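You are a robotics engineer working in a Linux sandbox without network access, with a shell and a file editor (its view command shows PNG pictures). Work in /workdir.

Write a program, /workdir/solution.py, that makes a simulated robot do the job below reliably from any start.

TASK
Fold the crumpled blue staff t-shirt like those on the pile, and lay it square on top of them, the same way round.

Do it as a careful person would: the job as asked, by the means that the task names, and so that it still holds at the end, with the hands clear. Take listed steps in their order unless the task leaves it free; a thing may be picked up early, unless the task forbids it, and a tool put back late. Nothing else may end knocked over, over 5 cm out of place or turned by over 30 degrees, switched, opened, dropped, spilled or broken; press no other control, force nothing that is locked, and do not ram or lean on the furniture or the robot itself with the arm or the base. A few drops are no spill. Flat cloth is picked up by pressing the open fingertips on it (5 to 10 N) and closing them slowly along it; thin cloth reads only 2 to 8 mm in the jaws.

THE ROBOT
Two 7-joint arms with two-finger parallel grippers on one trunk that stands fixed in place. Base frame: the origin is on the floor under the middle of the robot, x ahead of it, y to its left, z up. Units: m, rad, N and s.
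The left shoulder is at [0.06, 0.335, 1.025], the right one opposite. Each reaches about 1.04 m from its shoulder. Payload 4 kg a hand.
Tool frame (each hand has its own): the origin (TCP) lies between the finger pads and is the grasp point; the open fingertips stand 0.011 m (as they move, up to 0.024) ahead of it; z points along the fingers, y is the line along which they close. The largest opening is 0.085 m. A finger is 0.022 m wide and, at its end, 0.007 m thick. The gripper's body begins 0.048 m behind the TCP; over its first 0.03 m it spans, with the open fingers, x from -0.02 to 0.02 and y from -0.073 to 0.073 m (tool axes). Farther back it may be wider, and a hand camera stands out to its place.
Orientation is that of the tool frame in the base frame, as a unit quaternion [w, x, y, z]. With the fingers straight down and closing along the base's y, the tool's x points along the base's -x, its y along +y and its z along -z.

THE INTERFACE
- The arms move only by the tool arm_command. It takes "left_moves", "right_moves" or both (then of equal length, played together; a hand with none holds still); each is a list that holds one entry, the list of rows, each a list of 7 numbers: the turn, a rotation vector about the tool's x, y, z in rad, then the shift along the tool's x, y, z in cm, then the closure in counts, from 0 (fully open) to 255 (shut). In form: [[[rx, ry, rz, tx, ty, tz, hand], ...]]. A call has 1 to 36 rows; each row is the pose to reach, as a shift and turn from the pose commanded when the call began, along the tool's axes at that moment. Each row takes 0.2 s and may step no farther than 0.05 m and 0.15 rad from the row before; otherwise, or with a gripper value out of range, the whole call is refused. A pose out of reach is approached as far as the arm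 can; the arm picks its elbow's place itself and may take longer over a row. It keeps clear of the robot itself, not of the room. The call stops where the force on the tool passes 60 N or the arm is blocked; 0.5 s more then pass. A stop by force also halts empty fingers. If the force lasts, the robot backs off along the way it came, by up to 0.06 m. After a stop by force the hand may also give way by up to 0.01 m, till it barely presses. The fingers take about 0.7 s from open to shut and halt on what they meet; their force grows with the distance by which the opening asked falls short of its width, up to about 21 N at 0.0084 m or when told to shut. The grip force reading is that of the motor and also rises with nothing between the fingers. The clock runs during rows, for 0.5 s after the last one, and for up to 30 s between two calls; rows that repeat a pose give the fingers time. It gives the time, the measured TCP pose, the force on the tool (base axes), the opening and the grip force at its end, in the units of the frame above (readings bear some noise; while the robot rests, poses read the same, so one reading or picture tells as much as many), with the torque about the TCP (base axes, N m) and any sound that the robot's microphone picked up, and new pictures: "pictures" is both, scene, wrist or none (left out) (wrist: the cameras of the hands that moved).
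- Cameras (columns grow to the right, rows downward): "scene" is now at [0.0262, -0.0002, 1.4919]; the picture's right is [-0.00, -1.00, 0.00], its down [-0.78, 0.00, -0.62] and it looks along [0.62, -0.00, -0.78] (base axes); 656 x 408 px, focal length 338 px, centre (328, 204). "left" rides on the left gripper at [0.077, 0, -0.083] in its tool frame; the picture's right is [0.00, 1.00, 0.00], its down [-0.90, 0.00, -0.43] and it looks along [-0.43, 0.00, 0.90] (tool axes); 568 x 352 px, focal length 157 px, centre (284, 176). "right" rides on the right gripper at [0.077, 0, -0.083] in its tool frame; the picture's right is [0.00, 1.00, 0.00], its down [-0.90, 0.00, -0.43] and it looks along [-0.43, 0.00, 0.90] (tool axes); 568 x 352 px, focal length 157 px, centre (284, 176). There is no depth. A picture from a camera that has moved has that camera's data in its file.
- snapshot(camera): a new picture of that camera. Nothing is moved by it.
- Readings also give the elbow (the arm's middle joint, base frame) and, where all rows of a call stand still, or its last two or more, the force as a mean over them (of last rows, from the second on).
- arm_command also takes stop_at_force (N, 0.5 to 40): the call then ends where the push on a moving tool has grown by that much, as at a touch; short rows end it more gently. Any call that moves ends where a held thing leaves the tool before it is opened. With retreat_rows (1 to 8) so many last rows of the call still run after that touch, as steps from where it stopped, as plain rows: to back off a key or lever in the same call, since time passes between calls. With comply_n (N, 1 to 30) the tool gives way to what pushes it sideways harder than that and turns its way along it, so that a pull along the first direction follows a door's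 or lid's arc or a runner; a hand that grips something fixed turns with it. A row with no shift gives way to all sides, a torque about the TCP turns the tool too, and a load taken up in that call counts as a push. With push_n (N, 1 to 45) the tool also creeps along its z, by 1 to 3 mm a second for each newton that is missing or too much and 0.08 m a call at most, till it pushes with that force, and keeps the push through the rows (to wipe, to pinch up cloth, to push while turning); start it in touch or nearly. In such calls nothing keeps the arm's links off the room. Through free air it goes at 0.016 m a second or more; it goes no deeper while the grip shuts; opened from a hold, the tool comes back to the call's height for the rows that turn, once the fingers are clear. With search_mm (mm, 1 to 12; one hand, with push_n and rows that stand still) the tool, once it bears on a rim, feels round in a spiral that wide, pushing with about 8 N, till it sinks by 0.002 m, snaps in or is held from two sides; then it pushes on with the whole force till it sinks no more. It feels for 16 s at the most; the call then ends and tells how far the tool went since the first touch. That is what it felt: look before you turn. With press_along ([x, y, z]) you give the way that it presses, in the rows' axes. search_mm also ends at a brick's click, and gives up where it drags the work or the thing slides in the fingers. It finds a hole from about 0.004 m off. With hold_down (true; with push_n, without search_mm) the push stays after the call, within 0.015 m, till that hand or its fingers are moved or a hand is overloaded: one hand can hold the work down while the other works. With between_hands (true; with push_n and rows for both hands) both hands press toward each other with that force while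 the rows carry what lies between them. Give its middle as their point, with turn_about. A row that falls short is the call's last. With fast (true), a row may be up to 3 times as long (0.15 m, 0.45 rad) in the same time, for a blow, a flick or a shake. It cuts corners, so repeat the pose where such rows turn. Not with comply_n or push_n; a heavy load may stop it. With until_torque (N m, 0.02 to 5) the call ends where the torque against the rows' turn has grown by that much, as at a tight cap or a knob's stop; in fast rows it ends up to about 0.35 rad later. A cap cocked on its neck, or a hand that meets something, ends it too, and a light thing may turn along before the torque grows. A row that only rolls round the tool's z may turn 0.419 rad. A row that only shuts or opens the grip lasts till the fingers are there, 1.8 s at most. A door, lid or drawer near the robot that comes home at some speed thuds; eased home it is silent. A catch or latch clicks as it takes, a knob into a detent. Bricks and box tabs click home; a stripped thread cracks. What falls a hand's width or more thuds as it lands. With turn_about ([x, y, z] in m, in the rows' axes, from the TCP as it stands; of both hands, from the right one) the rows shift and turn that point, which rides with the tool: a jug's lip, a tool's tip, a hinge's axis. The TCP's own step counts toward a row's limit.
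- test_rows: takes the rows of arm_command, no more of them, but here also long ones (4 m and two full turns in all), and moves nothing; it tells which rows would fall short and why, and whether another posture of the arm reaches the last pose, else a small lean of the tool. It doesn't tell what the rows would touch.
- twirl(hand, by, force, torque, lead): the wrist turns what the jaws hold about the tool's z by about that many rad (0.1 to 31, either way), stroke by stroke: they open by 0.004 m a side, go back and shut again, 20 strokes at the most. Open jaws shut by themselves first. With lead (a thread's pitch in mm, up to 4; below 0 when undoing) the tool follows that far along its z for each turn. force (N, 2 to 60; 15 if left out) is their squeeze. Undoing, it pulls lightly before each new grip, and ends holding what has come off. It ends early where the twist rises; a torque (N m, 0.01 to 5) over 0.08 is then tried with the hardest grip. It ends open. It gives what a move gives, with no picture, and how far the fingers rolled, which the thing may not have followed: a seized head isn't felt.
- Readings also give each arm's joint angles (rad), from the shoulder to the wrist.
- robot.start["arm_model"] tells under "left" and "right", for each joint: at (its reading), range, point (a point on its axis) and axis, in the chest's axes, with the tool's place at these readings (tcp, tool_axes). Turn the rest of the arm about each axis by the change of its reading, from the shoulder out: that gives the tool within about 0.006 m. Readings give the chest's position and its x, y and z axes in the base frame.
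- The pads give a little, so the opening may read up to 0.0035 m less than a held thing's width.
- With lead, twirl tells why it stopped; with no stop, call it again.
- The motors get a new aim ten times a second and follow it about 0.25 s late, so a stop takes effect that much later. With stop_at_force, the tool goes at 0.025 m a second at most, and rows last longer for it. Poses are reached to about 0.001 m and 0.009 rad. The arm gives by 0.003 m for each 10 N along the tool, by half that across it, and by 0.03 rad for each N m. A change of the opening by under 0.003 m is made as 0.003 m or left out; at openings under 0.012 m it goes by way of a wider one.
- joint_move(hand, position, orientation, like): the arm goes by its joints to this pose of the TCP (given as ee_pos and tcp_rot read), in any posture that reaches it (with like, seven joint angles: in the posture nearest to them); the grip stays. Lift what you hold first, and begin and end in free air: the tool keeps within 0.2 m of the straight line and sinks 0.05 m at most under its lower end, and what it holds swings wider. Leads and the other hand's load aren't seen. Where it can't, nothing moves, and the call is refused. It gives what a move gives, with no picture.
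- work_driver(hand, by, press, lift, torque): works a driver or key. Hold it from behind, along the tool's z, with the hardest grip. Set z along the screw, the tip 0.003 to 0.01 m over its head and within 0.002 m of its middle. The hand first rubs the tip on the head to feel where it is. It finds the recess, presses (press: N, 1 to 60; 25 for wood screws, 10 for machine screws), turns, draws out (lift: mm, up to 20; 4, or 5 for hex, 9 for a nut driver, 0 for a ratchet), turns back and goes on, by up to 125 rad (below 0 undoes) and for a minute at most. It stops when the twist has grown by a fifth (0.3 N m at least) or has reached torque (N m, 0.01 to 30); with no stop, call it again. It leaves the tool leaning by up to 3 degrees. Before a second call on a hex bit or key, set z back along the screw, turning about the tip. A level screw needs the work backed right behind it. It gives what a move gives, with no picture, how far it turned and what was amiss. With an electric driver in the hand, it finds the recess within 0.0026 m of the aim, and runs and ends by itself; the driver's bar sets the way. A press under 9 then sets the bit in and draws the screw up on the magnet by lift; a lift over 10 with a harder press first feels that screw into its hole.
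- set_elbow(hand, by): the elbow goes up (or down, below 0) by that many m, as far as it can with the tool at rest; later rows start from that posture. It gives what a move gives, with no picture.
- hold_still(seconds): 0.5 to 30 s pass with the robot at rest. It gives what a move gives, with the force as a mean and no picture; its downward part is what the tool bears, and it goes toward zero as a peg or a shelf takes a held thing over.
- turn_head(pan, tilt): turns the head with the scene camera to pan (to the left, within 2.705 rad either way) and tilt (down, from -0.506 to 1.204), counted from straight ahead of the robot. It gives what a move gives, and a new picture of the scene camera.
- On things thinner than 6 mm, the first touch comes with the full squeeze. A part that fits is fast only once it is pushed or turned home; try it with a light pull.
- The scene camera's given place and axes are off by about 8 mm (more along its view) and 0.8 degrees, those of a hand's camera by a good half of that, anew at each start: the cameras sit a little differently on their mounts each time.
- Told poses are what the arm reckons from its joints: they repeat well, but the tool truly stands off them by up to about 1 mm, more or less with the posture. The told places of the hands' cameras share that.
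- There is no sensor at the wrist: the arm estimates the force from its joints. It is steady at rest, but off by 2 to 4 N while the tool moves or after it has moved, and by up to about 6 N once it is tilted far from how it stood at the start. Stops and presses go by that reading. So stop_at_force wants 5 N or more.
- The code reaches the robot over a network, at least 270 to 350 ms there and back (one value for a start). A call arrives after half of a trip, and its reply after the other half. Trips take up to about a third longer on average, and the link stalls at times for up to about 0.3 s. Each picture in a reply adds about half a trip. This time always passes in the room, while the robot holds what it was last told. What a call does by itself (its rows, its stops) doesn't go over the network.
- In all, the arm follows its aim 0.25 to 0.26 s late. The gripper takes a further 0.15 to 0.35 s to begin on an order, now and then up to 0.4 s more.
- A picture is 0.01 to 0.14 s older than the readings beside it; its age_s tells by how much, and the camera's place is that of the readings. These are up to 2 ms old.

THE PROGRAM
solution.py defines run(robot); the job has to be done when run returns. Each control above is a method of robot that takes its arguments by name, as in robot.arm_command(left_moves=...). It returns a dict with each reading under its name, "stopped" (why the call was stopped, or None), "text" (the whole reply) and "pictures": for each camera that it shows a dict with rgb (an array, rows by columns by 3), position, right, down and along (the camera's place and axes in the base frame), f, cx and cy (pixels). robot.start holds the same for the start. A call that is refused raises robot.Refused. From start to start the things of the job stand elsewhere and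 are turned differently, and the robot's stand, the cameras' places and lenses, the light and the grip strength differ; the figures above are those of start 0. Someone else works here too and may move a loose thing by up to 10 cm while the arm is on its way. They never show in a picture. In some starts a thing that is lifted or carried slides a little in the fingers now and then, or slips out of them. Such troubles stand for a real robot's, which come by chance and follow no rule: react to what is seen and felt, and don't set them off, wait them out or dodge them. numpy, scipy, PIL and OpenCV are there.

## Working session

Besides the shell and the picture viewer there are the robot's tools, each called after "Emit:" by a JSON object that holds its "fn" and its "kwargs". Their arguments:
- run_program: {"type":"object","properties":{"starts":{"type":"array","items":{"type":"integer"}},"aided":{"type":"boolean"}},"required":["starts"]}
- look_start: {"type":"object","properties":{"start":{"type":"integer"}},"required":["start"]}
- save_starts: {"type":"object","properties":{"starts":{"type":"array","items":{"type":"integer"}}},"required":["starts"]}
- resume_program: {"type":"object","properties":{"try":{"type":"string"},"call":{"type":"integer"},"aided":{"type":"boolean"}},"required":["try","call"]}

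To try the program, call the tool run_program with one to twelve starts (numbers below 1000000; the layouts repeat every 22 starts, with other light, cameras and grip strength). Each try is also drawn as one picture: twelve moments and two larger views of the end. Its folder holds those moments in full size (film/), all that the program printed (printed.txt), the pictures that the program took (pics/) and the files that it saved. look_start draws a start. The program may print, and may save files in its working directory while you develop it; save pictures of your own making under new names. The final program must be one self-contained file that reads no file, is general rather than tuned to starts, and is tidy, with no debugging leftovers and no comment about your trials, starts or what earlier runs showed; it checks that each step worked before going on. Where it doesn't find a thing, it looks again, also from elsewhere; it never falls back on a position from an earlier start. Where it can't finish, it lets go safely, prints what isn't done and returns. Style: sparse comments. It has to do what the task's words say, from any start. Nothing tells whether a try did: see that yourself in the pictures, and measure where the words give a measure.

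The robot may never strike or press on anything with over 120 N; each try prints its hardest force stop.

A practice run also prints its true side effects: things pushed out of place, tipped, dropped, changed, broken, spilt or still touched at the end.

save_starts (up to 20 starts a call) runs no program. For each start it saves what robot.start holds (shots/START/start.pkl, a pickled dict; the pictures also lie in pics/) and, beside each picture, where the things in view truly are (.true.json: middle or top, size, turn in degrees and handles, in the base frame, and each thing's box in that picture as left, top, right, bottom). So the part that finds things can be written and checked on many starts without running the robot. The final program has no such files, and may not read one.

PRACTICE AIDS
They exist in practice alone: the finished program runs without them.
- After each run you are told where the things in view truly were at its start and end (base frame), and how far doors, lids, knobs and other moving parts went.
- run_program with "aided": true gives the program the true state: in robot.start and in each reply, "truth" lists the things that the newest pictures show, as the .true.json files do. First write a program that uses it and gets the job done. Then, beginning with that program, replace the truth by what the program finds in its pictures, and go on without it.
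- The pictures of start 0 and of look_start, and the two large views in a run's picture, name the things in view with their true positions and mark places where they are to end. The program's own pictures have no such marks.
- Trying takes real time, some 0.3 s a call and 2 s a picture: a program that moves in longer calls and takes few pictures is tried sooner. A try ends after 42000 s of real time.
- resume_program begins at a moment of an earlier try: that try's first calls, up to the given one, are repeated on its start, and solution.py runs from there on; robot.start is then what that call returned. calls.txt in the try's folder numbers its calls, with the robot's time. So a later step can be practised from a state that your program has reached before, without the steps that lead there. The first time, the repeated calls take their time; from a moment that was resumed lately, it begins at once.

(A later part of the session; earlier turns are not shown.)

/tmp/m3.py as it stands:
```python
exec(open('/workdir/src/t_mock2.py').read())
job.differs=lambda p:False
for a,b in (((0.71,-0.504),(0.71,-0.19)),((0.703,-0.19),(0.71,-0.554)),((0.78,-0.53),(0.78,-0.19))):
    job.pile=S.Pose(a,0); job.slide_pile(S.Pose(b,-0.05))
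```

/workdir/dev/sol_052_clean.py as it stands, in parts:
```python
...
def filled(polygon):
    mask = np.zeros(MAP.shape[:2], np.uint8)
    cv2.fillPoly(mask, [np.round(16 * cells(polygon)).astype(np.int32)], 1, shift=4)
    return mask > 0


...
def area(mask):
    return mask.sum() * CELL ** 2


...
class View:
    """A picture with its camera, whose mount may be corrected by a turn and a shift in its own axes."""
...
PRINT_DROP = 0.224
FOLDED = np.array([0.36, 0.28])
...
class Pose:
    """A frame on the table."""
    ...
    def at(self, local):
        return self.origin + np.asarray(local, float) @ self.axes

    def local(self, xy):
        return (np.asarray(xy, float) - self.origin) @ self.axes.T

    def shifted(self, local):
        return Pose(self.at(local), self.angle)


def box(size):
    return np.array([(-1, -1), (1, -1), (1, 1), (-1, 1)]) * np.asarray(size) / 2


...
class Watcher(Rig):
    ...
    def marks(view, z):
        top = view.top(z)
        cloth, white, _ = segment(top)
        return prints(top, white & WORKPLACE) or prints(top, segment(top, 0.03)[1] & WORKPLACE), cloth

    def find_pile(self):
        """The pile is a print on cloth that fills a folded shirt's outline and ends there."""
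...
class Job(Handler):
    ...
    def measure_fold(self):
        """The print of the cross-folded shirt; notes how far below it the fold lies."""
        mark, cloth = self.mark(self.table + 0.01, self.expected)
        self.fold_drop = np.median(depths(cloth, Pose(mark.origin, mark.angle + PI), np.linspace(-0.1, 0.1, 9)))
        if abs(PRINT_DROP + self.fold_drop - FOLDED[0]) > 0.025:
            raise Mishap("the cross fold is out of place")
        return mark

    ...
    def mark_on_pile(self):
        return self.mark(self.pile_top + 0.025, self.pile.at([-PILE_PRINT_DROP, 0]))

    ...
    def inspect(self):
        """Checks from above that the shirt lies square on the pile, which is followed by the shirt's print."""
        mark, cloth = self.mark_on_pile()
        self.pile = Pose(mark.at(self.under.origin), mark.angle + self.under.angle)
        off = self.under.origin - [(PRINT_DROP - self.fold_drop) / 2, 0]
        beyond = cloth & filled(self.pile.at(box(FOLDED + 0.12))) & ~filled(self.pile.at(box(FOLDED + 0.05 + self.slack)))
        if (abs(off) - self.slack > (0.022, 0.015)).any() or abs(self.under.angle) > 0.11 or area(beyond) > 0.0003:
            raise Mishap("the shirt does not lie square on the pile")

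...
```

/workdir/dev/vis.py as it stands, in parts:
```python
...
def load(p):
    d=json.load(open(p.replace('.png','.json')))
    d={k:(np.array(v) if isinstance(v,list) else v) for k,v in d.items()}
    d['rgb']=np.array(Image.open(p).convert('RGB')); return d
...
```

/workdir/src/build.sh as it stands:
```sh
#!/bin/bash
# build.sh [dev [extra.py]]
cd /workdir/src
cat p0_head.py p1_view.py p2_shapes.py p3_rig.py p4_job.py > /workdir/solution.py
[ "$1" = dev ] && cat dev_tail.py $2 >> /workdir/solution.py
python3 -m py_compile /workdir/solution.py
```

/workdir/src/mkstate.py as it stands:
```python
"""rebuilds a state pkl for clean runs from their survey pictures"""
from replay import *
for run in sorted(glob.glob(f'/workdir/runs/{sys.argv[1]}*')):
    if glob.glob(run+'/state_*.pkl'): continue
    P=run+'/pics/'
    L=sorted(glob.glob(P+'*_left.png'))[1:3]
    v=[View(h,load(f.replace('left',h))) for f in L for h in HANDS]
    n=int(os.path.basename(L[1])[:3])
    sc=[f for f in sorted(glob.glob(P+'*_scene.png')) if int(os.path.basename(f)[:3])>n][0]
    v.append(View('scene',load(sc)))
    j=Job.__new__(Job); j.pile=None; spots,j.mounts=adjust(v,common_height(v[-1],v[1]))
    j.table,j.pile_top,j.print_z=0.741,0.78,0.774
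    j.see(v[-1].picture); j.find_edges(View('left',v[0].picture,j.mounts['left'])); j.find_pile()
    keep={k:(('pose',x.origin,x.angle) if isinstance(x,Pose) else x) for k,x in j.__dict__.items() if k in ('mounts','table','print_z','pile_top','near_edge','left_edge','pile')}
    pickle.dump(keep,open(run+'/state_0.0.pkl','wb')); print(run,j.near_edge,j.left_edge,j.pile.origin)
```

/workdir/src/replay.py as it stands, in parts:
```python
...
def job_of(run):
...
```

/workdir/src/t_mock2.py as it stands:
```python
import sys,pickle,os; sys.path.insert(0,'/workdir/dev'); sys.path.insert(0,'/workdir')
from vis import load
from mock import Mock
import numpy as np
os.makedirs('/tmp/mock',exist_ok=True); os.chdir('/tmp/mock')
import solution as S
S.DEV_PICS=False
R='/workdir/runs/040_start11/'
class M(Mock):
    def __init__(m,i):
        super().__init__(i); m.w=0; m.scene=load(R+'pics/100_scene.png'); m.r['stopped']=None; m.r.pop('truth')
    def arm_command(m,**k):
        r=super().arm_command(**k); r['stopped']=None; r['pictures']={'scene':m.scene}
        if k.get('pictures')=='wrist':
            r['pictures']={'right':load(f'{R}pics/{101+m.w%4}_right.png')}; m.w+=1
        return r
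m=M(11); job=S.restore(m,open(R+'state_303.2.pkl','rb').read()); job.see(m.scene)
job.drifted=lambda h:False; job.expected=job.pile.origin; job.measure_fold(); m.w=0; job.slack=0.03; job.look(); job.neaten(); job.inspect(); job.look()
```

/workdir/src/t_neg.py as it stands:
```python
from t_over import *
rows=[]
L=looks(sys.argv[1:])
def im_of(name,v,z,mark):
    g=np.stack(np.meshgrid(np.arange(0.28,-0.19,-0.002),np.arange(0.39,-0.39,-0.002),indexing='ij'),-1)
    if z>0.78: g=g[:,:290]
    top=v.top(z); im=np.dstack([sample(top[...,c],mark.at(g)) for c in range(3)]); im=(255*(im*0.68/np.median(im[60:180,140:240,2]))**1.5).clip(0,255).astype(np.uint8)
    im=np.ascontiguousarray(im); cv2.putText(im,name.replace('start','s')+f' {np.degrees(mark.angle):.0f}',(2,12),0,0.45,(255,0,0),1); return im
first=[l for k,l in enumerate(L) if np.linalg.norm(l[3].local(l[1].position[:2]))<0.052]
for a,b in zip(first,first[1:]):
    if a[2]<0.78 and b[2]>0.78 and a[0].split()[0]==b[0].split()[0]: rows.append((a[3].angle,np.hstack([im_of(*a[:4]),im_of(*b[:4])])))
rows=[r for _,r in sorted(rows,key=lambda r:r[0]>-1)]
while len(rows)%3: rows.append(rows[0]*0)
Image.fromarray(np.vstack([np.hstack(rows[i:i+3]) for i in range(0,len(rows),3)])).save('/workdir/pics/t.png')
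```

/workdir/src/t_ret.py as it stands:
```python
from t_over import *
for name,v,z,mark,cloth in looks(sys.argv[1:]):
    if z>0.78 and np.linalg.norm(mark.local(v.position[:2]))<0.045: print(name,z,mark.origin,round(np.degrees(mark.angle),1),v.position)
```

```bash
cd /workdir/src; python3 mkstate.py 052 >/dev/null; python3 t_neat.py 052; python3 t_end2.py 052 051_start480 051_start503; cp ../pics/t.png ../pics/t2.png; python3 t_ret.py 052; python3 t_neg.py 052
```

```text
052_start432 127 16 p98 0.028 neck 0.011 [0.015 0.012 0.007] the shirt has wrinkles, 0.028 m high
052_start432 160 2 p98 0.016 neck 0.010 [0.012 0.01  0.009] ok
052_start527 113 4 p98 0.018 neck 0.008 [0.003 0.004 0.003] ok
052_start527 130 1 p98 0.018 neck 0.008 [0.003 0.003 0.004] ok
052_start432 [ 0.59 -0.42  1.14] x -0.183 0.171 y -0.142 0.142 [-0.006  0.   ] [0.284 0.354]
052_start432 [ 0.65 -0.4   1.19] x -0.216 0.161 y -0.142 0.165 [-0.022  0.006] [0.299 0.371]
052_start527 [ 0.58 -0.42  1.14] x -0.183 0.158 y -0.137 0.140 [-0.012  0.002] [0.275 0.343]
052_start527 [ 0.66 -0.55  1.2 ] x -0.191 0.171 y -0.147 0.147 [-0.01 -0.  ] [0.29  0.359]
051_start480 [ 0.58 -0.42  1.13] x -0.181 0.158 y -0.139 0.137 [-0.012 -0.001] [0.276 0.339]
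051_start480 [ 0.66 -0.55  1.19] x -0.183 0.173 y -0.152 0.147 [-0.006 -0.004] [0.297 0.356]
051_start503 [ 0.58 -0.42  1.14] x -0.183 0.161 y -0.137 0.137 [-0.011 -0.   ] [0.274 0.344]
051_start503 [ 0.66 -0.5   1.19] x -0.188 0.183 y -0.137 0.152 [-0.002  0.007] [0.29  0.368]
052_start432 118_right 0.794 [ 0.657 -0.222] -8.9 [ 0.65  -0.22   1.182]
052_start432 127_right 0.804 [ 0.666 -0.181] -6.3 [ 0.647 -0.182  1.192]
052_start432 160_right 0.804 [ 0.664 -0.183] -4.9 [ 0.647 -0.182  1.19 ]
052_start432 164_right 0.804 [ 0.664 -0.183] -4.8 [ 0.649 -0.182  1.192]
052_start432 171_right 0.804 [ 0.67 -0.39] -7.3 [ 0.653 -0.402  1.191]
052_start527 104_right 0.794 [ 0.656 -0.223] 0.7 [ 0.661 -0.219  1.183]
052_start527 113_right 0.804 [ 0.661 -0.185] -0.5 [ 0.659 -0.182  1.198]
052_start527 130_right 0.804 [ 0.661 -0.185] -0.7 [ 0.658 -0.183  1.196]
052_start527 135_right 0.804 [ 0.662 -0.185] -0.8 [ 0.66  -0.182  1.199]
052_start527 141_right 0.804 [ 0.664 -0.55 ] -2.4 [ 0.662 -0.551  1.197]
```

View /workdir/pics/t2.png

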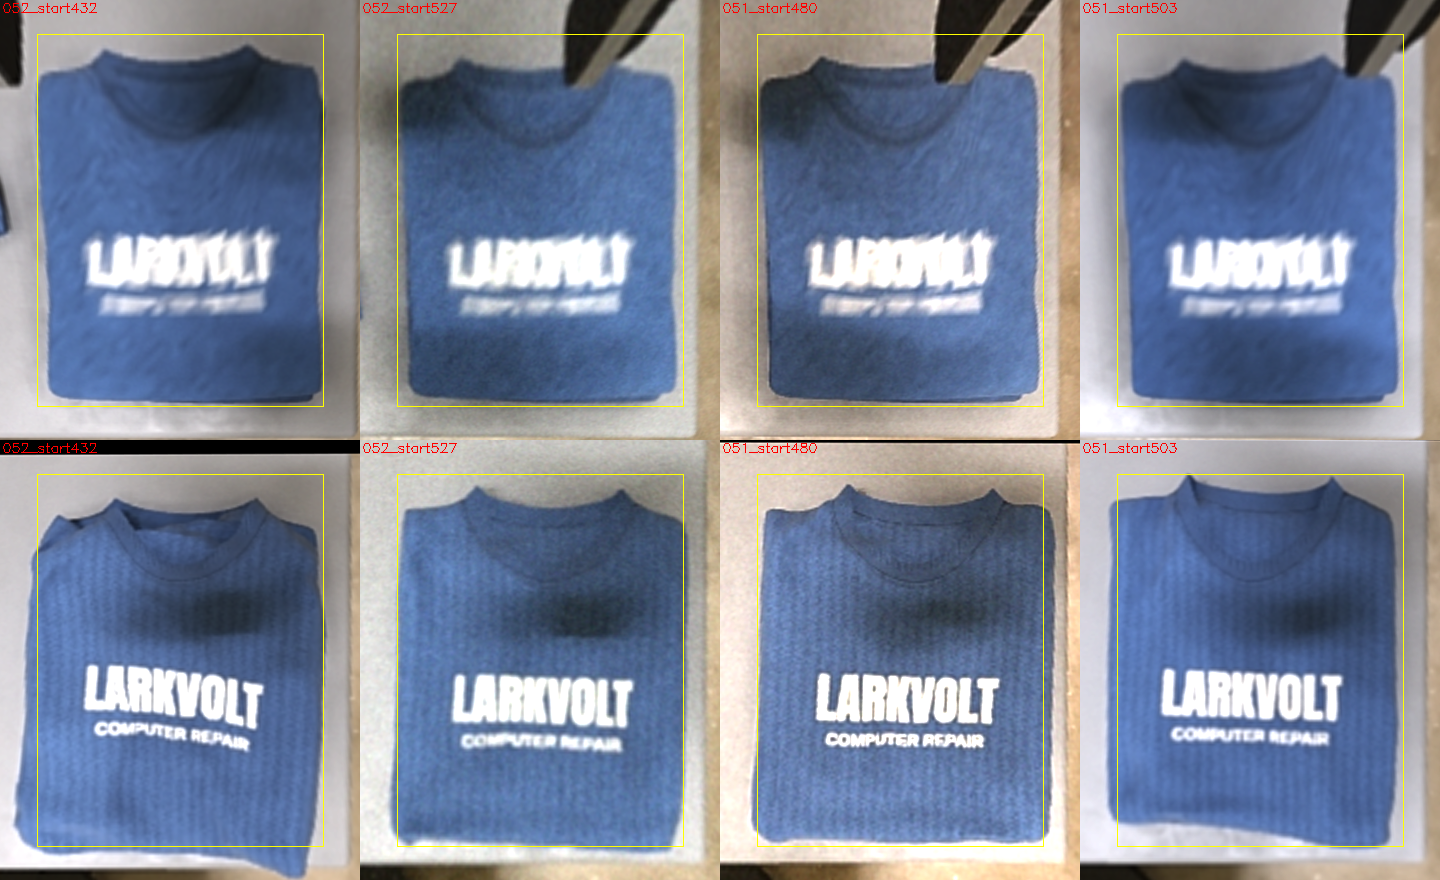

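View /workdir/pics/t.png

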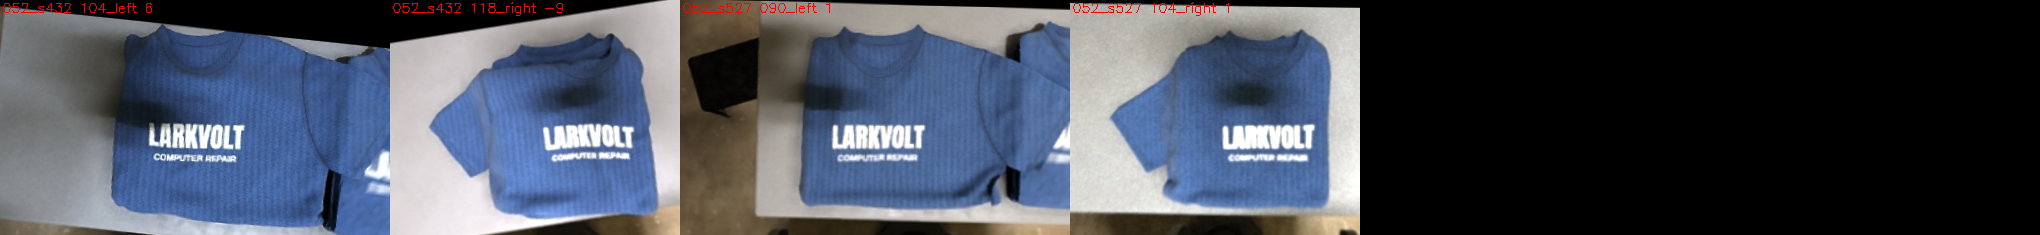

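```bash
cd /workdir/src; cat > t_sq.py <<'E'
"""the squareness check on the saved pictures, before and after the pile is slid back"""
from replay import *
for pat in sys.argv[1:]:
  for run in sorted(glob.glob(f'/workdir/runs/{pat}*')):
    if 'Done:' not in open(run+'/printed.txt').read(): continue
    j=job_of(run); j.slack=0; sc={int(os.path.basename(f).split('_')[0]):f for f in glob.glob(run+'/pics/*_scene.png')}
    def seen(f,h,z):
        v=View(h,load(f),j.mounts[h]); ms,cloth=j.marks(v,z)
        return min(ms,key=lambda m:np.linalg.norm(m.origin-v.position[:2])).shifted([0,0.004]),cloth
    fl=sorted(glob.glob(run+'/pics/*_left.png')); fl=[f for f in fl if load(f)['along'][2]<-0.93][-4]; n=int(os.path.basename(fl)[:3])
    j.mark=lambda *a:seen(fl,'left',j.table+0.01); j.expected=None; j.measure_fold()
    k=max(k for k in sc if k<n and k-4 in sc and k-5 in sc or k<n and k-5 in sc and k-6 in sc and k-1 not in sc and k+1 not in sc)
    j.search=lambda f,w:f(); j.view=View('scene',load(sc[k]),j.mounts['scene']); j.find_pile()
    fr=sorted(glob.glob(run+'/pics/*_right.png'))[-2:]; out=[]; p0=j.pile.origin
    mark,_=seen(fr[0],'right',j.pile_top+0.025); j.under=Pose(mark.local(j.pile.origin),j.pile.angle-mark.angle)
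    for f in fr:
        j.mark_on_pile=lambda:seen(f,'right',j.pile_top+0.025); cloth=j.mark_on_pile()[1]
        try: j.inspect(); r='ok'
        except Mishap: r='REJECT'
        out.append((r,[round(1e4*float(area(cloth&filled(j.pile.at(box(FOLDED+0.12)))&~filled(j.pile.at(box(FOLDED+m))))),1) for m in (0.04,0.05)]))
    print(os.path.basename(run),p0,'angle %.3f'%j.under.angle,'off',j.under.origin-[(PRINT_DROP-j.fold_drop)/2,0],*out)
E
for r in 048 049 050 "051 052"; do (timeout 100 python3 t_sq.py $r > "/tmp/sq_$r.txt" 2>&1)& done; wait; cat /tmp/sq_*.txt
```

```text
048_start121 [ 0.704 -0.185] angle -0.003 off [-0.002  0.004] ('ok', [0.0, 0.0]) ('ok', [0.0, 0.0])
048_start144 [ 0.704 -0.183] angle -0.025 off [0.002 0.001] ('ok', [0.0, 0.0]) ('ok', [0.0, 0.0])
048_start73 [ 0.708 -0.185] angle -0.001 off [0.007 0.005] ('ok', [0.0, 0.0]) ('ok', [0.0, 0.0])
048_start97 [ 0.703 -0.182] angle 0.028 off [-0.003  0.001] ('ok', [0.0, 0.0]) ('ok', [0.0, 0.0])
049_start169 [ 0.704 -0.183] angle -0.011 off [0.004 0.001] ('ok', [0.0, 0.0]) ('ok', [0.0, 0.0])
049_start192 [ 0.705 -0.182] angle 0.004 off [-0.004 -0.009] ('ok', [0.0, 0.0]) ('ok', [0.0, 0.0])
049_start208 [ 0.705 -0.182] angle 0.008 off [ 0.    -0.006] ('ok', [0.0, 0.0]) ('ok', [0.0, 0.0])
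049_start224 [ 0.706 -0.184] angle -0.022 off [0.005 0.005] ('ok', [0.0, 0.0]) ('ok', [0.0, 0.0])
049_start245 [ 0.708 -0.187] angle -0.013 off [-0.001  0.003] ('ok', [0.0, 0.0]) ('ok', [0.0, 0.0])
049_start262 [ 0.7   -0.183] angle 0.001 off [0.002 0.007] ('ok', [0.0, 0.0]) ('ok', [0.0, 0.0])
050_start286 [ 0.704 -0.184] angle 0.031 off [-0.    -0.001] ('ok', [0.0, 0.0]) ('ok', [0.0, 0.0])
050_start310 [ 0.7  -0.18] angle -0.026 off [-0.013  0.004] ('ok', [0.0, 0.0]) ('ok', [0.0, 0.0])
050_start335 [ 0.705 -0.183] angle -0.017 off [-0.002  0.005] ('ok', [0.0, 0.0]) ('ok', [0.0, 0.0])
050_start358 [ 0.711 -0.181] angle -0.025 off [-0.001  0.002] ('ok', [0.0, 0.0]) ('ok', [0.0, 0.0])
050_start382 [ 0.707 -0.184] angle 0.026 off [-0.001  0.005] ('ok', [0.0, 0.0]) ('ok', [0.0, 0.0])
050_start409 [ 0.704 -0.182] angle -0.025 off [-0.002  0.009] ('ok', [0.0, 0.0]) ('ok', [0.0, 0.0])
051_start480 [ 0.703 -0.185] angle -0.014 off [-0.001  0.001] ('ok', [0.0, 0.0]) ('ok', [0.0, 0.0])
051_start503 [ 0.701 -0.181] angle 0.017 off [-0.004 -0.003] ('ok', [0.0, 0.0]) ('ok', [0.0, 0.0])
052_start432 [ 0.712 -0.184] angle 0.086 off [0.016 0.003] ('ok', [4.8, 1.8]) ('ok', [4.4, 1.7])
052_start527 [ 0.706 -0.183] angle 0.007 off [-0.002  0.003] ('ok', [0.0, 0.0]) ('ok', [0.0, 0.0])
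```

```bash
cd /workdir/src; python3 - <<'E'
s=open('p4_job.py').read()
def rep(a,b):
    global s
    assert s.count(a)==1,(a,s.count(a))
    s=s.replace(a,b)
rep("box(FOLDED + 0.05 + self.slack)))","box(FOLDED + 0.04 + 3 * self.slack)))")
rep("""        if (abs(off) - self.slack > (0.022, 0.015)).any() or abs(self.under.angle) > 0.11 or area(beyond) > 0.0003:
""","""        askew = abs(self.under.angle) > 0.06 + 10 * self.slack
        if askew or (abs(off) - self.slack > (0.022, 0.015)).any() or area(beyond) > 0.0003:
""")
open('p4_job.py','w').write(s)
E
for r in 048 049 050 "051 052"; do (timeout 100 python3 t_sq.py $r > "/tmp/sq_$r.txt" 2>&1)& done; ./build.sh dev; python3 /tmp/m3.py 2>&1 | grep -cE "Error|Trace|Mishap"; ./build.sh; wait; echo accepted: $(cat /tmp/sq_*.txt | grep -vc REJECT); grep -h REJECT /tmp/sq_*.txt | cut -c1-60; cd ..; diff dev/sol_052_clean.py solution.py; grep -nE "truth|DEV|pickle|open\(" solution.py; grep -n "#" solution.py | grep -v -- "-----"; python3 -c "import solution; print(callable(solution.run))"; cp solution.py dev/sol_final.py
```

```text
0
accepted: 19
052_start432 [ 0.712 -0.184] angle 0.086 off [0.016 0.003] (
1137,1138c1137,1139
<         beyond = cloth & filled(self.pile.at(box(FOLDED + 0.12))) & ~filled(self.pile.at(box(FOLDED + 0.05 + self.slack)))
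<         if (abs(off) - self.slack > (0.022, 0.015)).any() or abs(self.under.angle) > 0.11 or area(beyond) > 0.0003:
---
>         beyond = cloth & filled(self.pile.at(box(FOLDED + 0.12))) & ~filled(self.pile.at(box(FOLDED + 0.04 + 3 * self.slack)))
>         askew = abs(self.under.angle) > 0.06 + 10 * self.slack
>         if askew or (abs(off) - self.slack > (0.022, 0.015)).any() or area(beyond) > 0.0003:
228:# The shirt's frame: origin between the collar's peaks, x toward the collar, y to the left of that.
713:# Pinches: closure to begin with, push (N) and rows to close in. Only slow fingers take a second layer along.
840:# Holds on the shirt's left side: x, y and merit.
True
```

```bash
cd /workdir; ls -lt | head -30; ls -lt dev | head -50; wc solution.py; cmp solution.py dev/sol_final.py && echo same; nproc
```

```text
total 88
drwxr-xr-x   3 agent agent  4096 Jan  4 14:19 dev
drwxr-xr-x   2 agent agent  4096 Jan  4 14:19 __pycache__
-rw-r--r--   1 agent agent 59533 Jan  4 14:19 solution.py
drwxr-xr-x   2 agent agent  4096 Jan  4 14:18 src
drwxr-xr-x 123 agent agent  4096 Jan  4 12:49 runs
drwxr-xr-x  42 agent agent  4096 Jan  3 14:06 shots
drwxr-xr-x   2 agent agent  4096 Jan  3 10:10 pics
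drwxr-xr-x   3 agent agent  4096 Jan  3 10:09 start0
total 1052
-rw-r--r-- 1 agent agent 59533 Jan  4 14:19 sol_final.py
-rw-r--r-- 1 agent agent 59489 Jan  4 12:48 sol_052_clean.py
-rw-r--r-- 1 agent agent 58621 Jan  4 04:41 sol_050_clean.py
-rw-r--r-- 1 agent agent 58526 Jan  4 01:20 sol_048_clean.py
-rw-r--r-- 1 agent agent 58392 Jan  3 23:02 sol_047_clean.py
-rw-r--r-- 1 agent agent   955 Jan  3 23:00 gaps.py
-rw-r--r-- 1 agent agent 33735 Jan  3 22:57 p4_046.py
-rw-r--r-- 1 agent agent 56802 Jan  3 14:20 sol_046_clean.py
drwxr-xr-x 2 agent agent 12288 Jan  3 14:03 pics50
-rw-r--r-- 1 agent agent 59608 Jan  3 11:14 sol_042.py
-rw-r--r-- 1 agent agent   760 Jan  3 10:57 x3.py
-rw-r--r-- 1 agent agent  1337 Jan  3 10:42 x2.py
-rw-r--r-- 1 agent agent 58480 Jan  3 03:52 sol_038.py
-rw-r--r-- 1 agent agent  1010 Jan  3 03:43 edges.py
-rw-r--r-- 1 agent agent 58072 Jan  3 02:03 sol_037.py
-rw-r--r-- 1 agent agent 57943 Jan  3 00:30 sol_036.py
-rw-r--r-- 1 agent agent  1167 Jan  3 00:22 x1.py
-rw-r--r-- 1 agent agent 57858 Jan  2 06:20 sol_029.py
-rw-r--r-- 1 agent agent   905 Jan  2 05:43 xv.py
-rw-r--r-- 1 agent agent   442 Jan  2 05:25 mkx.py
-rw-r--r-- 1 agent agent 54857 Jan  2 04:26 sol_025.py
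-rw-r--r-- 1 agent agent  1280 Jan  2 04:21 fin.py
-rw-r--r-- 1 agent agent 54709 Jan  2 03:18 sol_024.py
-rw-r--r-- 1 agent agent 50642 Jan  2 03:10 sol_023.py
-rw-r--r-- 1 agent agent 23939 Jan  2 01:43 p4_021.py
-rw-r--r-- 1 agent agent   884 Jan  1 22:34 tops.py
-rw-r--r-- 1 agent agent   601 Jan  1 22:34 lg.py
-rw-r--r-- 1 agent agent   472 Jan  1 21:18 e14.py
-rw-r--r-- 1 agent agent  1974 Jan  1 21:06 e13.py
-rw-r--r-- 1 agent agent  2162 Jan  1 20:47 e12.py
-rw-r--r-- 1 agent agent  2444 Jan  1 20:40 e11.py
-rw-r--r-- 1 agent agent  4243 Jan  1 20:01 e10.py
-rw-r--r-- 1 agent agent  1488 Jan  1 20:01 mock.py
-rw-r--r-- 1 agent agent  1343 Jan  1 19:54 e9.py
-rw-r--r-- 1 agent agent  1400 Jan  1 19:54 sw.py
-rw-r--r-- 1 agent agent  8513 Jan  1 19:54 base.py
-rw-r--r-- 1 agent agent  2603 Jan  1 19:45 chain5.py
-rw-r--r-- 1 agent agent  2330 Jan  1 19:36 chain4.py
-rw-r--r-- 1 agent agent  1473 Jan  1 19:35 chain3.py
-rw-r--r-- 1 agent agent  1277 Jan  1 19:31 e8.py
-rw-r--r-- 1 agent agent  1429 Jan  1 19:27 e7.py
-rw-r--r-- 1 agent agent  1429 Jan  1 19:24 chain2.py
-rw-r--r-- 1 agent agent  2436 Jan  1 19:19 chain.py
-rw-r--r-- 1 agent agent  2407 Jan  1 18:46 e6.py
-rw-r--r-- 1 agent agent  1041 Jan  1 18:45 show.py
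-rw-r--r-- 1 agent agent  1478 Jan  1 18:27 e5.py
-rw-r--r-- 1 agent agent  2834 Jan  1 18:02 e4.py
-rw-r--r-- 1 agent agent  1399 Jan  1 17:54 e3.py
 1212  7361 59533 solution.py
same
2
```

```bash
cd /workdir; sed -n 1,520p solution.py
```

```text
"""Spreads the crumpled t-shirt, folds it like those on the pile and lays it on top of them.

Every fold is a tuck: two hands pinch the fold line, lift till the flap hangs and lay the shirt back over it, so
the print stays up. The side folds are made on the pile, which is slid into both hands' reach and back for that.
"""
import itertools

import cv2
import numpy as np
from scipy import ndimage as ndi
from scipy.optimize import least_squares
from scipy.spatial import cKDTree
from scipy.spatial.transform import Rotation as Rot

PI = np.pi


def unit(v):
    v = np.asarray(v, float)
    return v / (np.linalg.norm(v) + 1e-12)


def heading(angle):
    return np.array([np.cos(angle), np.sin(angle)])


def bearing(v):
    return np.arctan2(v[1], v[0])


def wrapped(angle):
    return (angle + PI) % (2 * PI) - PI


def rotvec(v):
    return Rot.from_rotvec(v).as_matrix()


def turn_between(a, b):
    return Rot.from_matrix(a.T @ b).as_rotvec()


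# ---------------------------------------------------------------- pictures

CELL = 0.0025
ORIGIN = np.array([0.2, -1.0])
MAP = ORIGIN + CELL * np.moveaxis(np.mgrid[:480, :760], 0, -1)
WORKPLACE = (abs(MAP[..., 0] - 0.78) < 0.42) & (abs(MAP[..., 1] + 0.08) < 0.75)


def cells(xy):
    """Places on the table as (column, row) of the top views."""
    return ((np.asarray(xy, float) - ORIGIN) / CELL)[..., ::-1]


def places(uv):
    return ORIGIN + CELL * np.asarray(uv, float)[..., ::-1]


def sample(image, xy):
    uv = cells(xy)
    return ndi.map_coordinates(image.astype(np.float32), [uv[..., 1], uv[..., 0]], order=1)


def disk(radius):
    n = 2 * int(round(radius / CELL)) + 1
    return cv2.getStructuringElement(cv2.MORPH_ELLIPSE, (n, n))


def grown(mask, radius):
    return (cv2.dilate if radius > 0 else cv2.erode)(mask.astype(np.uint8), disk(abs(radius))) > 0


def filled(polygon):
    mask = np.zeros(MAP.shape[:2], np.uint8)
    cv2.fillPoly(mask, [np.round(16 * cells(polygon)).astype(np.int32)], 1, shift=4)
    return mask > 0


def largest(mask):
    labels = ndi.label(mask)[0]
    return labels == 1 + np.argmax(np.bincount(labels.ravel(), minlength=2)[1:])


def area(mask):
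    return mask.sum() * CELL ** 2


def nearest_in(mask, xy):
    return MAP[mask][np.argmin(np.linalg.norm(MAP[mask] - xy, axis=1))]


def outline(mask):
    contours, _ = cv2.findContours(mask.astype(np.uint8), cv2.RETR_EXTERNAL, cv2.CHAIN_APPROX_NONE)
    return ndi.gaussian_filter1d(places(max(contours, key=len)[:, 0]), 1.0, axis=0, mode="wrap")


class View:
    """A picture with its camera, whose mount may be corrected by a turn and a shift in its own axes."""

    def __init__(self, name, picture, mount=np.zeros(6)):
        self.name, self.picture = name, picture
        axes = np.array([picture[k] for k in ("right", "down", "along")], float).T
        self.position = picture["position"] + axes @ mount[3:]
        self.axes = axes @ rotvec(mount[:3])
        self.centre = np.array([picture["cx"], picture["cy"]]) - 0.5

    def pixels(self, points):
        d = (points - self.position) @ self.axes
        return self.centre + self.picture["f"] * d[..., :2] / np.maximum(d[..., 2:], 1e-3)

    def rays(self, pixels):
        return np.c_[(pixels - self.centre) / self.picture["f"], np.ones(len(pixels))] @ self.axes.T

    def top(self, z):
        """The picture as seen from above, true for things at height z."""
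        uv = self.pixels(np.dstack([MAP, np.full(MAP.shape[:2], z)])).astype(np.float32)
        return cv2.remap(self.picture["rgb"].astype(np.float32), uv[..., 0], uv[..., 1], cv2.INTER_LINEAR)


def blueness(top):
    smooth = cv2.GaussianBlur(top, (0, 0), 0.8)
    return (smooth[..., 2] - smooth[..., 0]) / (smooth[..., 2] + smooth[..., 0] + 20)


def bluest(blue):
    """The parts of a top view that are surely cloth."""
    return grown(grown(blue > max(np.percentile(blue[WORKPLACE], 97) - 0.08, 0.08), -0.015), 0.015) & WORKPLACE


def segment(top, bridge=0.0):
    """Masks of the blue cloth, of the print within it and of the bare table; bridge closes gaps in the cloth's edge."""
    blue, light = blueness(top), top.mean(2)
    sure = bluest(blue)
    ring = grown(sure, 0.05) & ~grown(sure, 0.015) & (light > 30)
    if not ring.any():
        return ring, ring, ring
    ring &= light >= np.median(light[ring])
    grey = np.median(blue[ring])
    share = (blue - grey) / (np.median(blue[sure]) - grey)
    cloth = grown(grown(share > 0.42, -0.003), 0.003)
    whole = ndi.binary_fill_holes(grown(grown(cloth, bridge), -bridge))
    white = grown(whole, -0.006) & (share < 0.6) & (light > 1.4 * np.median(light[sure]))
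    return whole, white, (abs(share) < 0.25) & (light > 0.55 * np.median(light[ring])) & ~whole


def common_height(a, b):
    """The height at which the cloth in two views coincides best."""
    def overlap(z):
        tops = a.top(z), b.top(z)
        one, other = (bluest(blueness(t)) for t in tops)
        return (one & other).sum() / (((one | other) & (tops[0][..., 2] > 0) & (tops[1][..., 2] > 0)).sum() + 1)
    return max(np.arange(0.6, 0.93, 0.015), key=overlap)


def tracks(views, z):
    """Spots on the cloth that several views show: rows of spot, view, pixel column and pixel row."""
    tops = [v.top(z) for v in views]
    greys = [np.log(t[..., 0] + 30) for t in tops]
    half, slack, found, spots = 11, 16, [], []
    for top, grey in zip(tops, greys):
        near = (grown(segment(top)[0], 0.005) & grown(top[..., 2] > 0, -0.04)).astype(np.uint8)
        corners = cv2.goodFeaturesToTrack(cv2.GaussianBlur(grey, (0, 0), 1.2), 30, 0.03, 9, mask=near, blockSize=7)
        for u, v in [] if corners is None else corners[:, 0].astype(int):
            if min(u, v, grey.shape[1] - 1 - u, grey.shape[0] - 1 - v) < half + slack:
                continue
            patch, seen, r = grey[v - half:v + half + 1, u - half:u + half + 1], [], half + slack
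            for k, other in enumerate(greys):
                score = cv2.matchTemplate(other[v - r:v + r + 1, u - r:u + r + 1], patch, cv2.TM_CCOEFF_NORMED)
                j, i = np.unravel_index(np.argmax(score), score.shape)
                if score[j, i] > 0.8 and 0 < min(i, j) and max(i, j) < 2 * slack:
                    a, b, c = np.c_[score[j, i - 1:i + 2], score[j - 1:j + 2, i]]
                    peak = np.array([u + i, v + j]) - slack + 0.5 * (a - c) / (a - 2 * b + c - 1e-9)
                    seen.append([len(spots), k, *views[k].pixels(np.r_[places(peak), z])])
            if len(seen) >= 3:
                found += seen
                spots.append((u, v))
    return np.array(found).reshape(-1, 4)


def adjust(views, z):
    """The tracked spots in space, and the mount corrections that make the views agree."""
    found, names = tracks(views, z), sorted({v.name for v in views})
    if len(found) < 30:
        return None
    spot, which = found[:, :2].astype(int).T
    spread = np.array([[0.008] * 3 + [0.008] * 3 if n == "scene" else [0.0045] * 3 + [0.004] * 3 for n in names])
    weight = np.ones(len(found))

    def misses(x):
        mounts = dict(zip(names, x.reshape(-1, 6) * spread))
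        start, way = np.zeros((2, len(found), 3))
        for k, v in enumerate(views):
            v = View(v.name, v.picture, mounts[v.name])
            start[which == k], way[which == k] = v.position, v.rays(found[which == k, 2:])
        across = np.eye(3) - way[:, :, None] * way[:, None] / (way ** 2).sum(1)[:, None, None]
        A, b = np.zeros((spot.max() + 1, 3, 3)), np.zeros((spot.max() + 1, 3, 1))
        np.add.at(A, spot, weight[:, None, None] * across)
        np.add.at(b, spot, weight[:, None, None] * across @ start[..., None])
        points = np.linalg.solve(A, b)[..., 0]
        return (across @ (points[spot] - start)[..., None])[..., 0] / 0.002, points, mounts

    x = np.zeros(spread.size)
    for scale in (4, 2, 1, 0.6, 0.4, 0.4):
        x = least_squares(lambda x: np.r_[(misses(x)[0] * np.sqrt(weight)[:, None]).ravel(), x], x).x
        weight = 1 / (1 + (misses(x)[0] ** 2).sum(1) / scale ** 2)
    return misses(x)[1:]


def relief(views, spots, levels):
    """For a grid of places, the levels at which the knit looks most alike in several views."""
    def blur(image, width):
        return cv2.GaussianBlur(image, (0, 0), width)
    greys, scores = [np.log(v.picture["rgb"].astype(np.float32).sum(2) + 30) for v in views], []
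    for z in levels:
        knits = []
        for v, grey in zip(views, greys):
            uv = v.pixels(np.dstack([spots, np.full(spots.shape[:2], z)])).astype(np.float32)
            top = cv2.remap(grey, uv[..., 0], uv[..., 1], cv2.INTER_CUBIC)
            knit = np.tanh((blur(top, 0.6) - blur(top, 2)) / 0.03)
            knits.append((knit, np.sqrt(blur(knit ** 2, 3.5) + 1e-9)))
        scores.append(sum(blur(a * b, 3.5) / (p * q) for (a, p), (b, q) in itertools.combinations(knits, 2)))
    return ndi.median_filter(levels[np.argmax(scores, axis=0)], 7)


# ---------------------------------------------------------------- shapes

# The shirt's frame: origin between the collar's peaks, x toward the collar, y to the left of that.
LENGTH, HALF_BODY, HALF_SPAN = 0.68, 0.237, 0.365
HALF_SHIRT = np.array([(-LENGTH, 0), (-LENGTH, -0.234), (-0.27, -0.243), (-0.28, -0.3), (-0.16, -HALF_SPAN),
                       (-0.06, -0.205), (0, -0.078), (-0.018, -0.04), (-0.02, 0)])
SHIRT = np.vstack([HALF_SHIRT, HALF_SHIRT[-2:0:-1] * [1, -1]])
PRINT_DROP = 0.224
FOLDED = np.array([0.36, 0.28])
PILE_PRINT_DROP = 0.048
PRINT_SKEW = 0.015


class Pose:
    """A frame on the table."""

    def __init__(self, origin, angle):
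        self.origin, self.angle = np.asarray(origin, float), wrapped(angle)
        self.axes = np.array([heading(angle), heading(angle + PI / 2)])

    def at(self, local):
        return self.origin + np.asarray(local, float) @ self.axes

    def local(self, xy):
        return (np.asarray(xy, float) - self.origin) @ self.axes.T

    def shifted(self, local):
        return Pose(self.at(local), self.angle)


def box(size):
    return np.array([(-1, -1), (1, -1), (1, 1), (-1, 1)]) * np.asarray(size) / 2


def rim(polygon, step=0.005):
    """Evenly spaced points round a polygon, counterclockwise, and their outward normals."""
    polygon = np.asarray(polygon, float)
    if cv2.contourArea(polygon.astype(np.float32), oriented=True) < 0:
        polygon = polygon[::-1]
    closed = np.vstack([polygon, polygon[:1]])
    way = np.r_[0, np.cumsum(np.linalg.norm(np.diff(closed, axis=0), axis=1))]
    points = np.c_[tuple(np.interp(np.arange(0, way[-1] - step / 2, step), way, c) for c in closed.T)]
    along = np.roll(points, -2, 0) - np.roll(points, 2, 0)
    return points, along[:, ::-1] * [1, -1] / (np.linalg.norm(along, axis=1, keepdims=True) + 1e-9)


def rim_share(mask, pose, margin):
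    """How much of a folded shirt's outline, made larger by a margin, lies on the mask."""
    return sample(mask, pose.at(rim(box(FOLDED + margin))[0])).mean()


class Edge:
    """The outline of a mask, to which model outlines are fitted."""

    def __init__(self, mask):
        self.points, self.normals = rim(outline(mask), CELL)
        self.tree = cKDTree(np.c_[self.points, 0.015 * self.normals])

    def nearest(self, model, pose):
        return self.tree.query(np.c_[pose.at(model[0]), 0.015 * model[1] @ pose.axes])

    def matches(self, model, pose, within=0.012):
        return self.nearest(model, pose)[0] < within

    def snap(self, model, pose, scales=(0.06, 0.04, 0.03, 0.02, 0.015, 0.01, 0.01, 0.007, 0.007)):
        for scale in scales:
            miss, k = self.nearest(model, pose)
            points, n = pose.at(model[0]), self.normals[k]
            middle = points.mean(0)
            arm = points - middle
            J = np.c_[n, arm[:, 0] * n[:, 1] - arm[:, 1] * n[:, 0]]
            weighted = J.T / (1 + (miss / scale) ** 2) ** 2
            gaps = ((self.points[k] - points) * n).sum(1)
            step = np.linalg.solve(weighted @ J + np.diag([0.3, 0.3, 0.01]), weighted @ gaps)
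            pose = Pose(Pose(middle + step[:2], step[2]).at(pose.origin - middle), pose.angle + step[2])
        return pose


def part(model, chosen):
    return model[0][chosen], model[1][chosen]


def depths(mask, pose, across):
    """How far a mask reaches along a pose's x, at each of the offsets across that."""
    steps = np.arange(0.05, 0.25, 0.001)
    inside = sample(mask, pose.at(np.stack(np.meshgrid(steps, across), -1))) > 0.5
    return steps[0] + 0.001 * inside.cumprod(1).sum(1)


def raggedness(mask, pose):
    """By how much the mask's edge ahead of a pose departs from a straight line."""
    across = np.linspace(-0.11, 0.11, 23)
    edge = depths(mask, pose, across)
    return np.ptp(edge - np.polyval(np.polyfit(across, edge, 1), across))


def prints(top, white):
    """The whole prints in a top view, as poses with x toward the collar."""
    labels, n = ndi.label(grown(white, 0.012))
    found = []
    for k in range(1, n + 1):
        patch, red = labels == k, top[..., 0]
        if area(patch) < 0.008:
            continue
        ground = np.median(red[patch & ~grown(white, 0.005)])
        weight = np.clip(red[patch] - ground - 0.15 * (np.percentile(red[patch], 95) - ground), 0, None)
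        middle = np.average(MAP[patch], 0, weight)
        spread, axes = np.linalg.eigh(np.cov(MAP[patch].T, aweights=weight))
        up = axes[:, 0] * -np.sign(weight @ ((MAP[patch] - middle) @ axes[:, 0]) ** 3)
        if 0.041 < spread[1] ** 0.5 < 0.062 and 0.012 < spread[0] ** 0.5 < 0.028:
            found.append(Pose(middle, bearing(up) - PRINT_SKEW))
    return found


def fit_shirt(mask):
    """The pose at which most of the spread shirt's outline lies on the mask's."""
    edge, model, middle = Edge(mask), rim(SHIRT, 0.012), MAP[mask].mean(0)
    tries = [Pose(middle, a).shifted([0.31 + dx, dy]) for a in np.arange(0, 2 * PI, PI / 8)
             for dx, dy in ((0, 0), (0.05, 0), (-0.05, 0), (0, 0.06), (0, -0.06))]
    return max((edge.snap(model, p) for p in tries), key=lambda p: np.exp(-(edge.nearest(model, p)[0] / 0.012) ** 2).sum())


def corners(top, mask):
    """Spots just inside the corners of the cloth, each with a merit that is high for sharp and smooth ones."""
    points = rim(outline(mask), CELL)[0]
    ahead, behind = np.roll(points, -12, 0) - points, np.roll(points, 12, 0) - points
    opening = np.angle((behind @ [1, 1j]) / (ahead @ [1, 1j])) % (2 * PI)
    shade = np.log(top[..., 2] + 10)
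    creases = abs(ndi.gaussian_filter(shade, 1.2) - ndi.gaussian_filter(shade, 3))
    inner, found = grown(mask, -0.012), []
    for k in np.flatnonzero((opening == ndi.minimum_filter1d(opening, 25, mode="wrap")) & (opening < 2.4)):
        inward = unit(ahead[k] + behind[k])
        spot = points[k] + inward * min(0.019 / np.sin(opening[k] / 2), 0.04)
        near = inner & (np.linalg.norm(MAP - spot, axis=2) < 0.035)
        if near.sum() > 20:
            found.append((spot, -max(opening[k] - 1.7, 0) - min(20 * creases[near].mean(), 1.0)))
    return found


# ---------------------------------------------------------------- arms

HANDS = ("left", "right")
SIDE = {"left": 1, "right": -1}
SHOULDER = {h: np.array([0.06, 0.335 * s, 1.025]) for h, s in SIDE.items()}
UPPER_ARM, FOREARM, HAND_LENGTH = 0.421, 0.314, 0.31
TIP = 0.016
REACH = 1.03
SHUT = 255
PARK = {"left": (0.48, 0.62), "right": (0.42, -0.68)}
PARKED_JOINTS = np.array([-1.0, 0.5, -0.5, 1.2, 0.25, 1.5, 3.65])


def frame(yaw, lean):
    """Fingers down and rolled by yaw, then leaning by a vector (rad) that tells where they point."""
    return rotvec([lean[1], -lean[0], 0]) @ rotvec([0, 0, yaw]) @ np.diag([-1.0, 1.0, -1.0])


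def strain(hand, p, leans):
    """By how much the arm's span and its wrist's bend fall short of p, for each lean."""
    a = np.linalg.norm(leans, axis=1)
    along = np.c_[leans * np.sinc(a / PI)[:, None], -np.cos(a)]
    wrist = p - SHOULDER[hand] - (HAND_LENGTH + TIP) * along
    span, flat = np.linalg.norm(wrist, axis=1), np.linalg.norm(wrist[:, :2], axis=1)
    elbow = np.arccos(np.clip((span ** 2 + FOREARM ** 2 - UPPER_ARM ** 2) / (2 * span * FOREARM), -1, 1))
    rise = np.arctan2(wrist[:, 2], flat) - elbow
    forearm = np.c_[wrist[:, :2] * (np.cos(rise) / flat)[:, None], np.sin(rise)]
    bend = np.arccos(np.clip((forearm * along).sum(1), -1, 1))
    return np.maximum(span - 0.715, 0) + 0.1 * np.maximum(bend - 1.75, 0)


def reaching_lean(hand, p, lean):
    """The given lean, plus the least lean away from the shoulder with which the arm reaches p."""
    leans = lean + np.outer(np.arange(0, 2.4, 0.004), unit((p - SHOULDER[hand])[:2]))
    return leans[np.argmin(strain(hand, p, leans))]


def farthest(hand, y, z):
    """The largest x that a hand reaches at this y and z."""
    return SHOULDER[hand][0] + np.sqrt(REACH ** 2 - ((SHOULDER[hand][1:] - (y, z)) ** 2).sum())


def level_lean(hand, p, yaw, ahead=0):
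    """A lean that reaches p with both fingertips level and the camera clear of the table, or None."""
    leans = np.outer(sorted(np.arange(-0.85, 0.45, 0.02), key=lambda a: abs(a - ahead * np.cos(yaw))), heading(yaw))
    fits = strain(hand, p, leans) == 0
    return leans[np.argmax(fits)] if fits.any() else None


class Rig:
    """Moves the points between the fingertips through states [x, y, z, yaw, closure, lean x, lean y]."""

    def __init__(self, robot):
        self.robot, self.read = robot, dict(robot.start)
        self.aim, self.at = {}, {}
        for h in HANDS:
            p, R = self.aim[h] = self.measured(h)
            lean = np.arccos(np.clip(-R[2, 2], -1, 1)) * unit(R[:2, 2])
            yaw = -bearing((frame(0, lean).T @ R)[:2, 0])
            yaw = SIDE[h] * ((SIDE[h] * yaw + 0.6) % (2 * PI) - 0.6)
            self.at[h] = np.array([*p, yaw, self.closure(h), *lean])

    def measured(self, h):
        R = Rot.from_quat(np.roll(self.read[h + "_tcp_rot"], -1)).as_matrix()
        return self.read[h + "_ee_pos"] + TIP * R[:, 2], R

    def gap(self, h):
        return self.read[h + "_finger_gap"]

    def closure(self, h):
        return SHUT if self.gap(h) < 0.015 else max(SHUT * (1 - self.gap(h) / 0.085), 0)

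    def picture(self, camera):
        return self.read["pictures"].get(camera) or self.robot.snapshot(camera=camera)["pictures"][camera]

    @staticmethod
    def turn_of(h, state):
        return frame(state[3], reaching_lean(h, state[:3], state[5:]))

    def plan(self, ways):
        """States, one a row, through the legs of both hands in step."""
        at, paths, u = dict(self.at), {h: [] for h in ways}, np.linspace(0, 1, 41)
        for k in range(max(map(len, ways.values()))):
            legs = {h: way[k] if k < len(way) else {} for h, way in ways.items()}
            pace, cost, to = min(leg.get("pace", 0.046) for leg in legs.values()), np.full(40, 1e-6), {}
            for h, leg in legs.items():
                s = to[h] = at[h].copy()
                s[:2], s[2], s[3] = leg.get("xy", s[:2]), leg.get("z", s[2]), leg.get("yaw", s[3])
                s[4], s[5:] = leg.get("grip", s[4]), leg.get("lean", s[5:])
                s[:3] += leg.get("by", 0)
                turns = Rot.from_matrix([self.turn_of(h, state) for state in at[h] + np.outer(u, s - at[h])])
                cost = np.maximum(cost, (turns[:-1].inv() * turns[1:]).magnitude() / 0.125)
                cost = np.maximum(cost, np.linalg.norm((s - at[h])[:3]) / 40 / pace)
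            total = np.r_[0, np.cumsum(cost)]
            n = max(int(np.ceil(total[-1] - 1e-3)), *(leg.get("rows", 1) for leg in legs.values()))
            for h in ways:
                paths[h] += [at[h] + f * (to[h] - at[h]) for f in np.interp(np.arange(1, n + 1) / n, total / total[-1], u)]
            at = to
        return {h: np.array(path) for h, path in paths.items()}

    def rows(self, paths):
        """The paths as rows from the commanded poses, with steps that are too long split."""
        table = []
        for h, path in paths.items():
            p0, R0 = self.aim[h]
            rows = [np.r_[np.zeros(6), self.at[h][4]]]
            for s in path:
                R = self.turn_of(h, s)
                turn, shift = turn_between(R0, R), R0.T @ (s[:3] - p0 - TIP * (R[:, 2] - R0[:, 2]))
                turn = min((turn, turn - 2 * PI * unit(turn)), key=lambda t: np.linalg.norm(t - rows[-1][:3]))
                rows.append(np.r_[turn, 100 * shift, s[4]])
            table.append(rows)
        table, steps = np.swapaxes(table, 0, 1), []
        for a, b in zip(table, table[1:]):
            turn = (Rot.from_rotvec(a[:, :3]).inv() * Rot.from_rotvec(b[:, :3])).magnitude().max()
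            n = int(max(turn / 0.145, np.linalg.norm((b - a)[:, 3:6], axis=1).max() / 4.9)) + 1
            steps += [a + (b - a) * (i + 1) / n for i in range(n)]
        return {h + "_moves": [[[*map(float, r[i, :6]), int(round(r[i, 6]))] for r in steps]] for i, h in enumerate(paths)}

    def move(self, ways, pictures="none", **options):
        """Runs each hand's legs (dicts of xy, z, by, yaw, grip, lean, rows, pace); gives why it stopped, or None."""
        paths = self.plan(ways)
        for _ in range(8):
            left = len(next(iter(paths.values())))
            size = -(-left // -(-left // 30))
            parts = {h: path[:size] for h, path in paths.items()}
            rows = {key: [moves[0][:36]] for key, moves in self.rows(parts).items()}
            reply = self.robot.arm_command(**rows, pictures=pictures if size == left else "none", **options)
            self.read = {**self.read, "pictures": {}, **reply}
            misses = np.max([np.linalg.norm(parts[h][:, :3] - self.measured(h)[0], axis=1) for h in parts], axis=0)
            pushed = "push_n" in options
            done = size if pushed or (misses[-1] < 0.025 and not reply["stopped"]) else size - np.argmin(misses[::-1])
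            for h in parts:
                self.follow(h, parts[h][done - 1], reply["stopped"], pushed)
            if reply["stopped"] or done == left:
                return reply["stopped"]
            paths = {h: path[done:] for h, path in paths.items()}
        return "the arms fall short"

    def follow(self, h, state, stopped, pushed):
        """Keeps the pose that the next rows count from in step with the arm."""
        p, R = self.measured(h)
        off = np.linalg.norm(p - state[:3])
        state = self.at[h] = np.r_[p if stopped or pushed or off > 0.025 else state[:3], state[3:]]
        meant = self.turn_of(h, state)
        astray = stopped or np.linalg.norm(turn_between(meant, R)) > (0.025 if pushed else 0.012)
        self.aim[h] = p if off > 0.002 else state[:3].copy(), R if astray else meant

    def parking(self, h):
        """The leg that takes a hand out of the head's sight."""
        return dict(xy=PARK[h], z=1.05, yaw=SIDE[h] * max(SIDE[h] * self.at[h][3], PI / 2), lean=(0, 0))

    def drifted(self, h):
        """Whether a parked arm has left its usual posture, as the elbow does little by little over many rows."""
        return abs(self.read[h + "_joint angles"] - PARKED_JOINTS)[:6].max() > 0.4
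```

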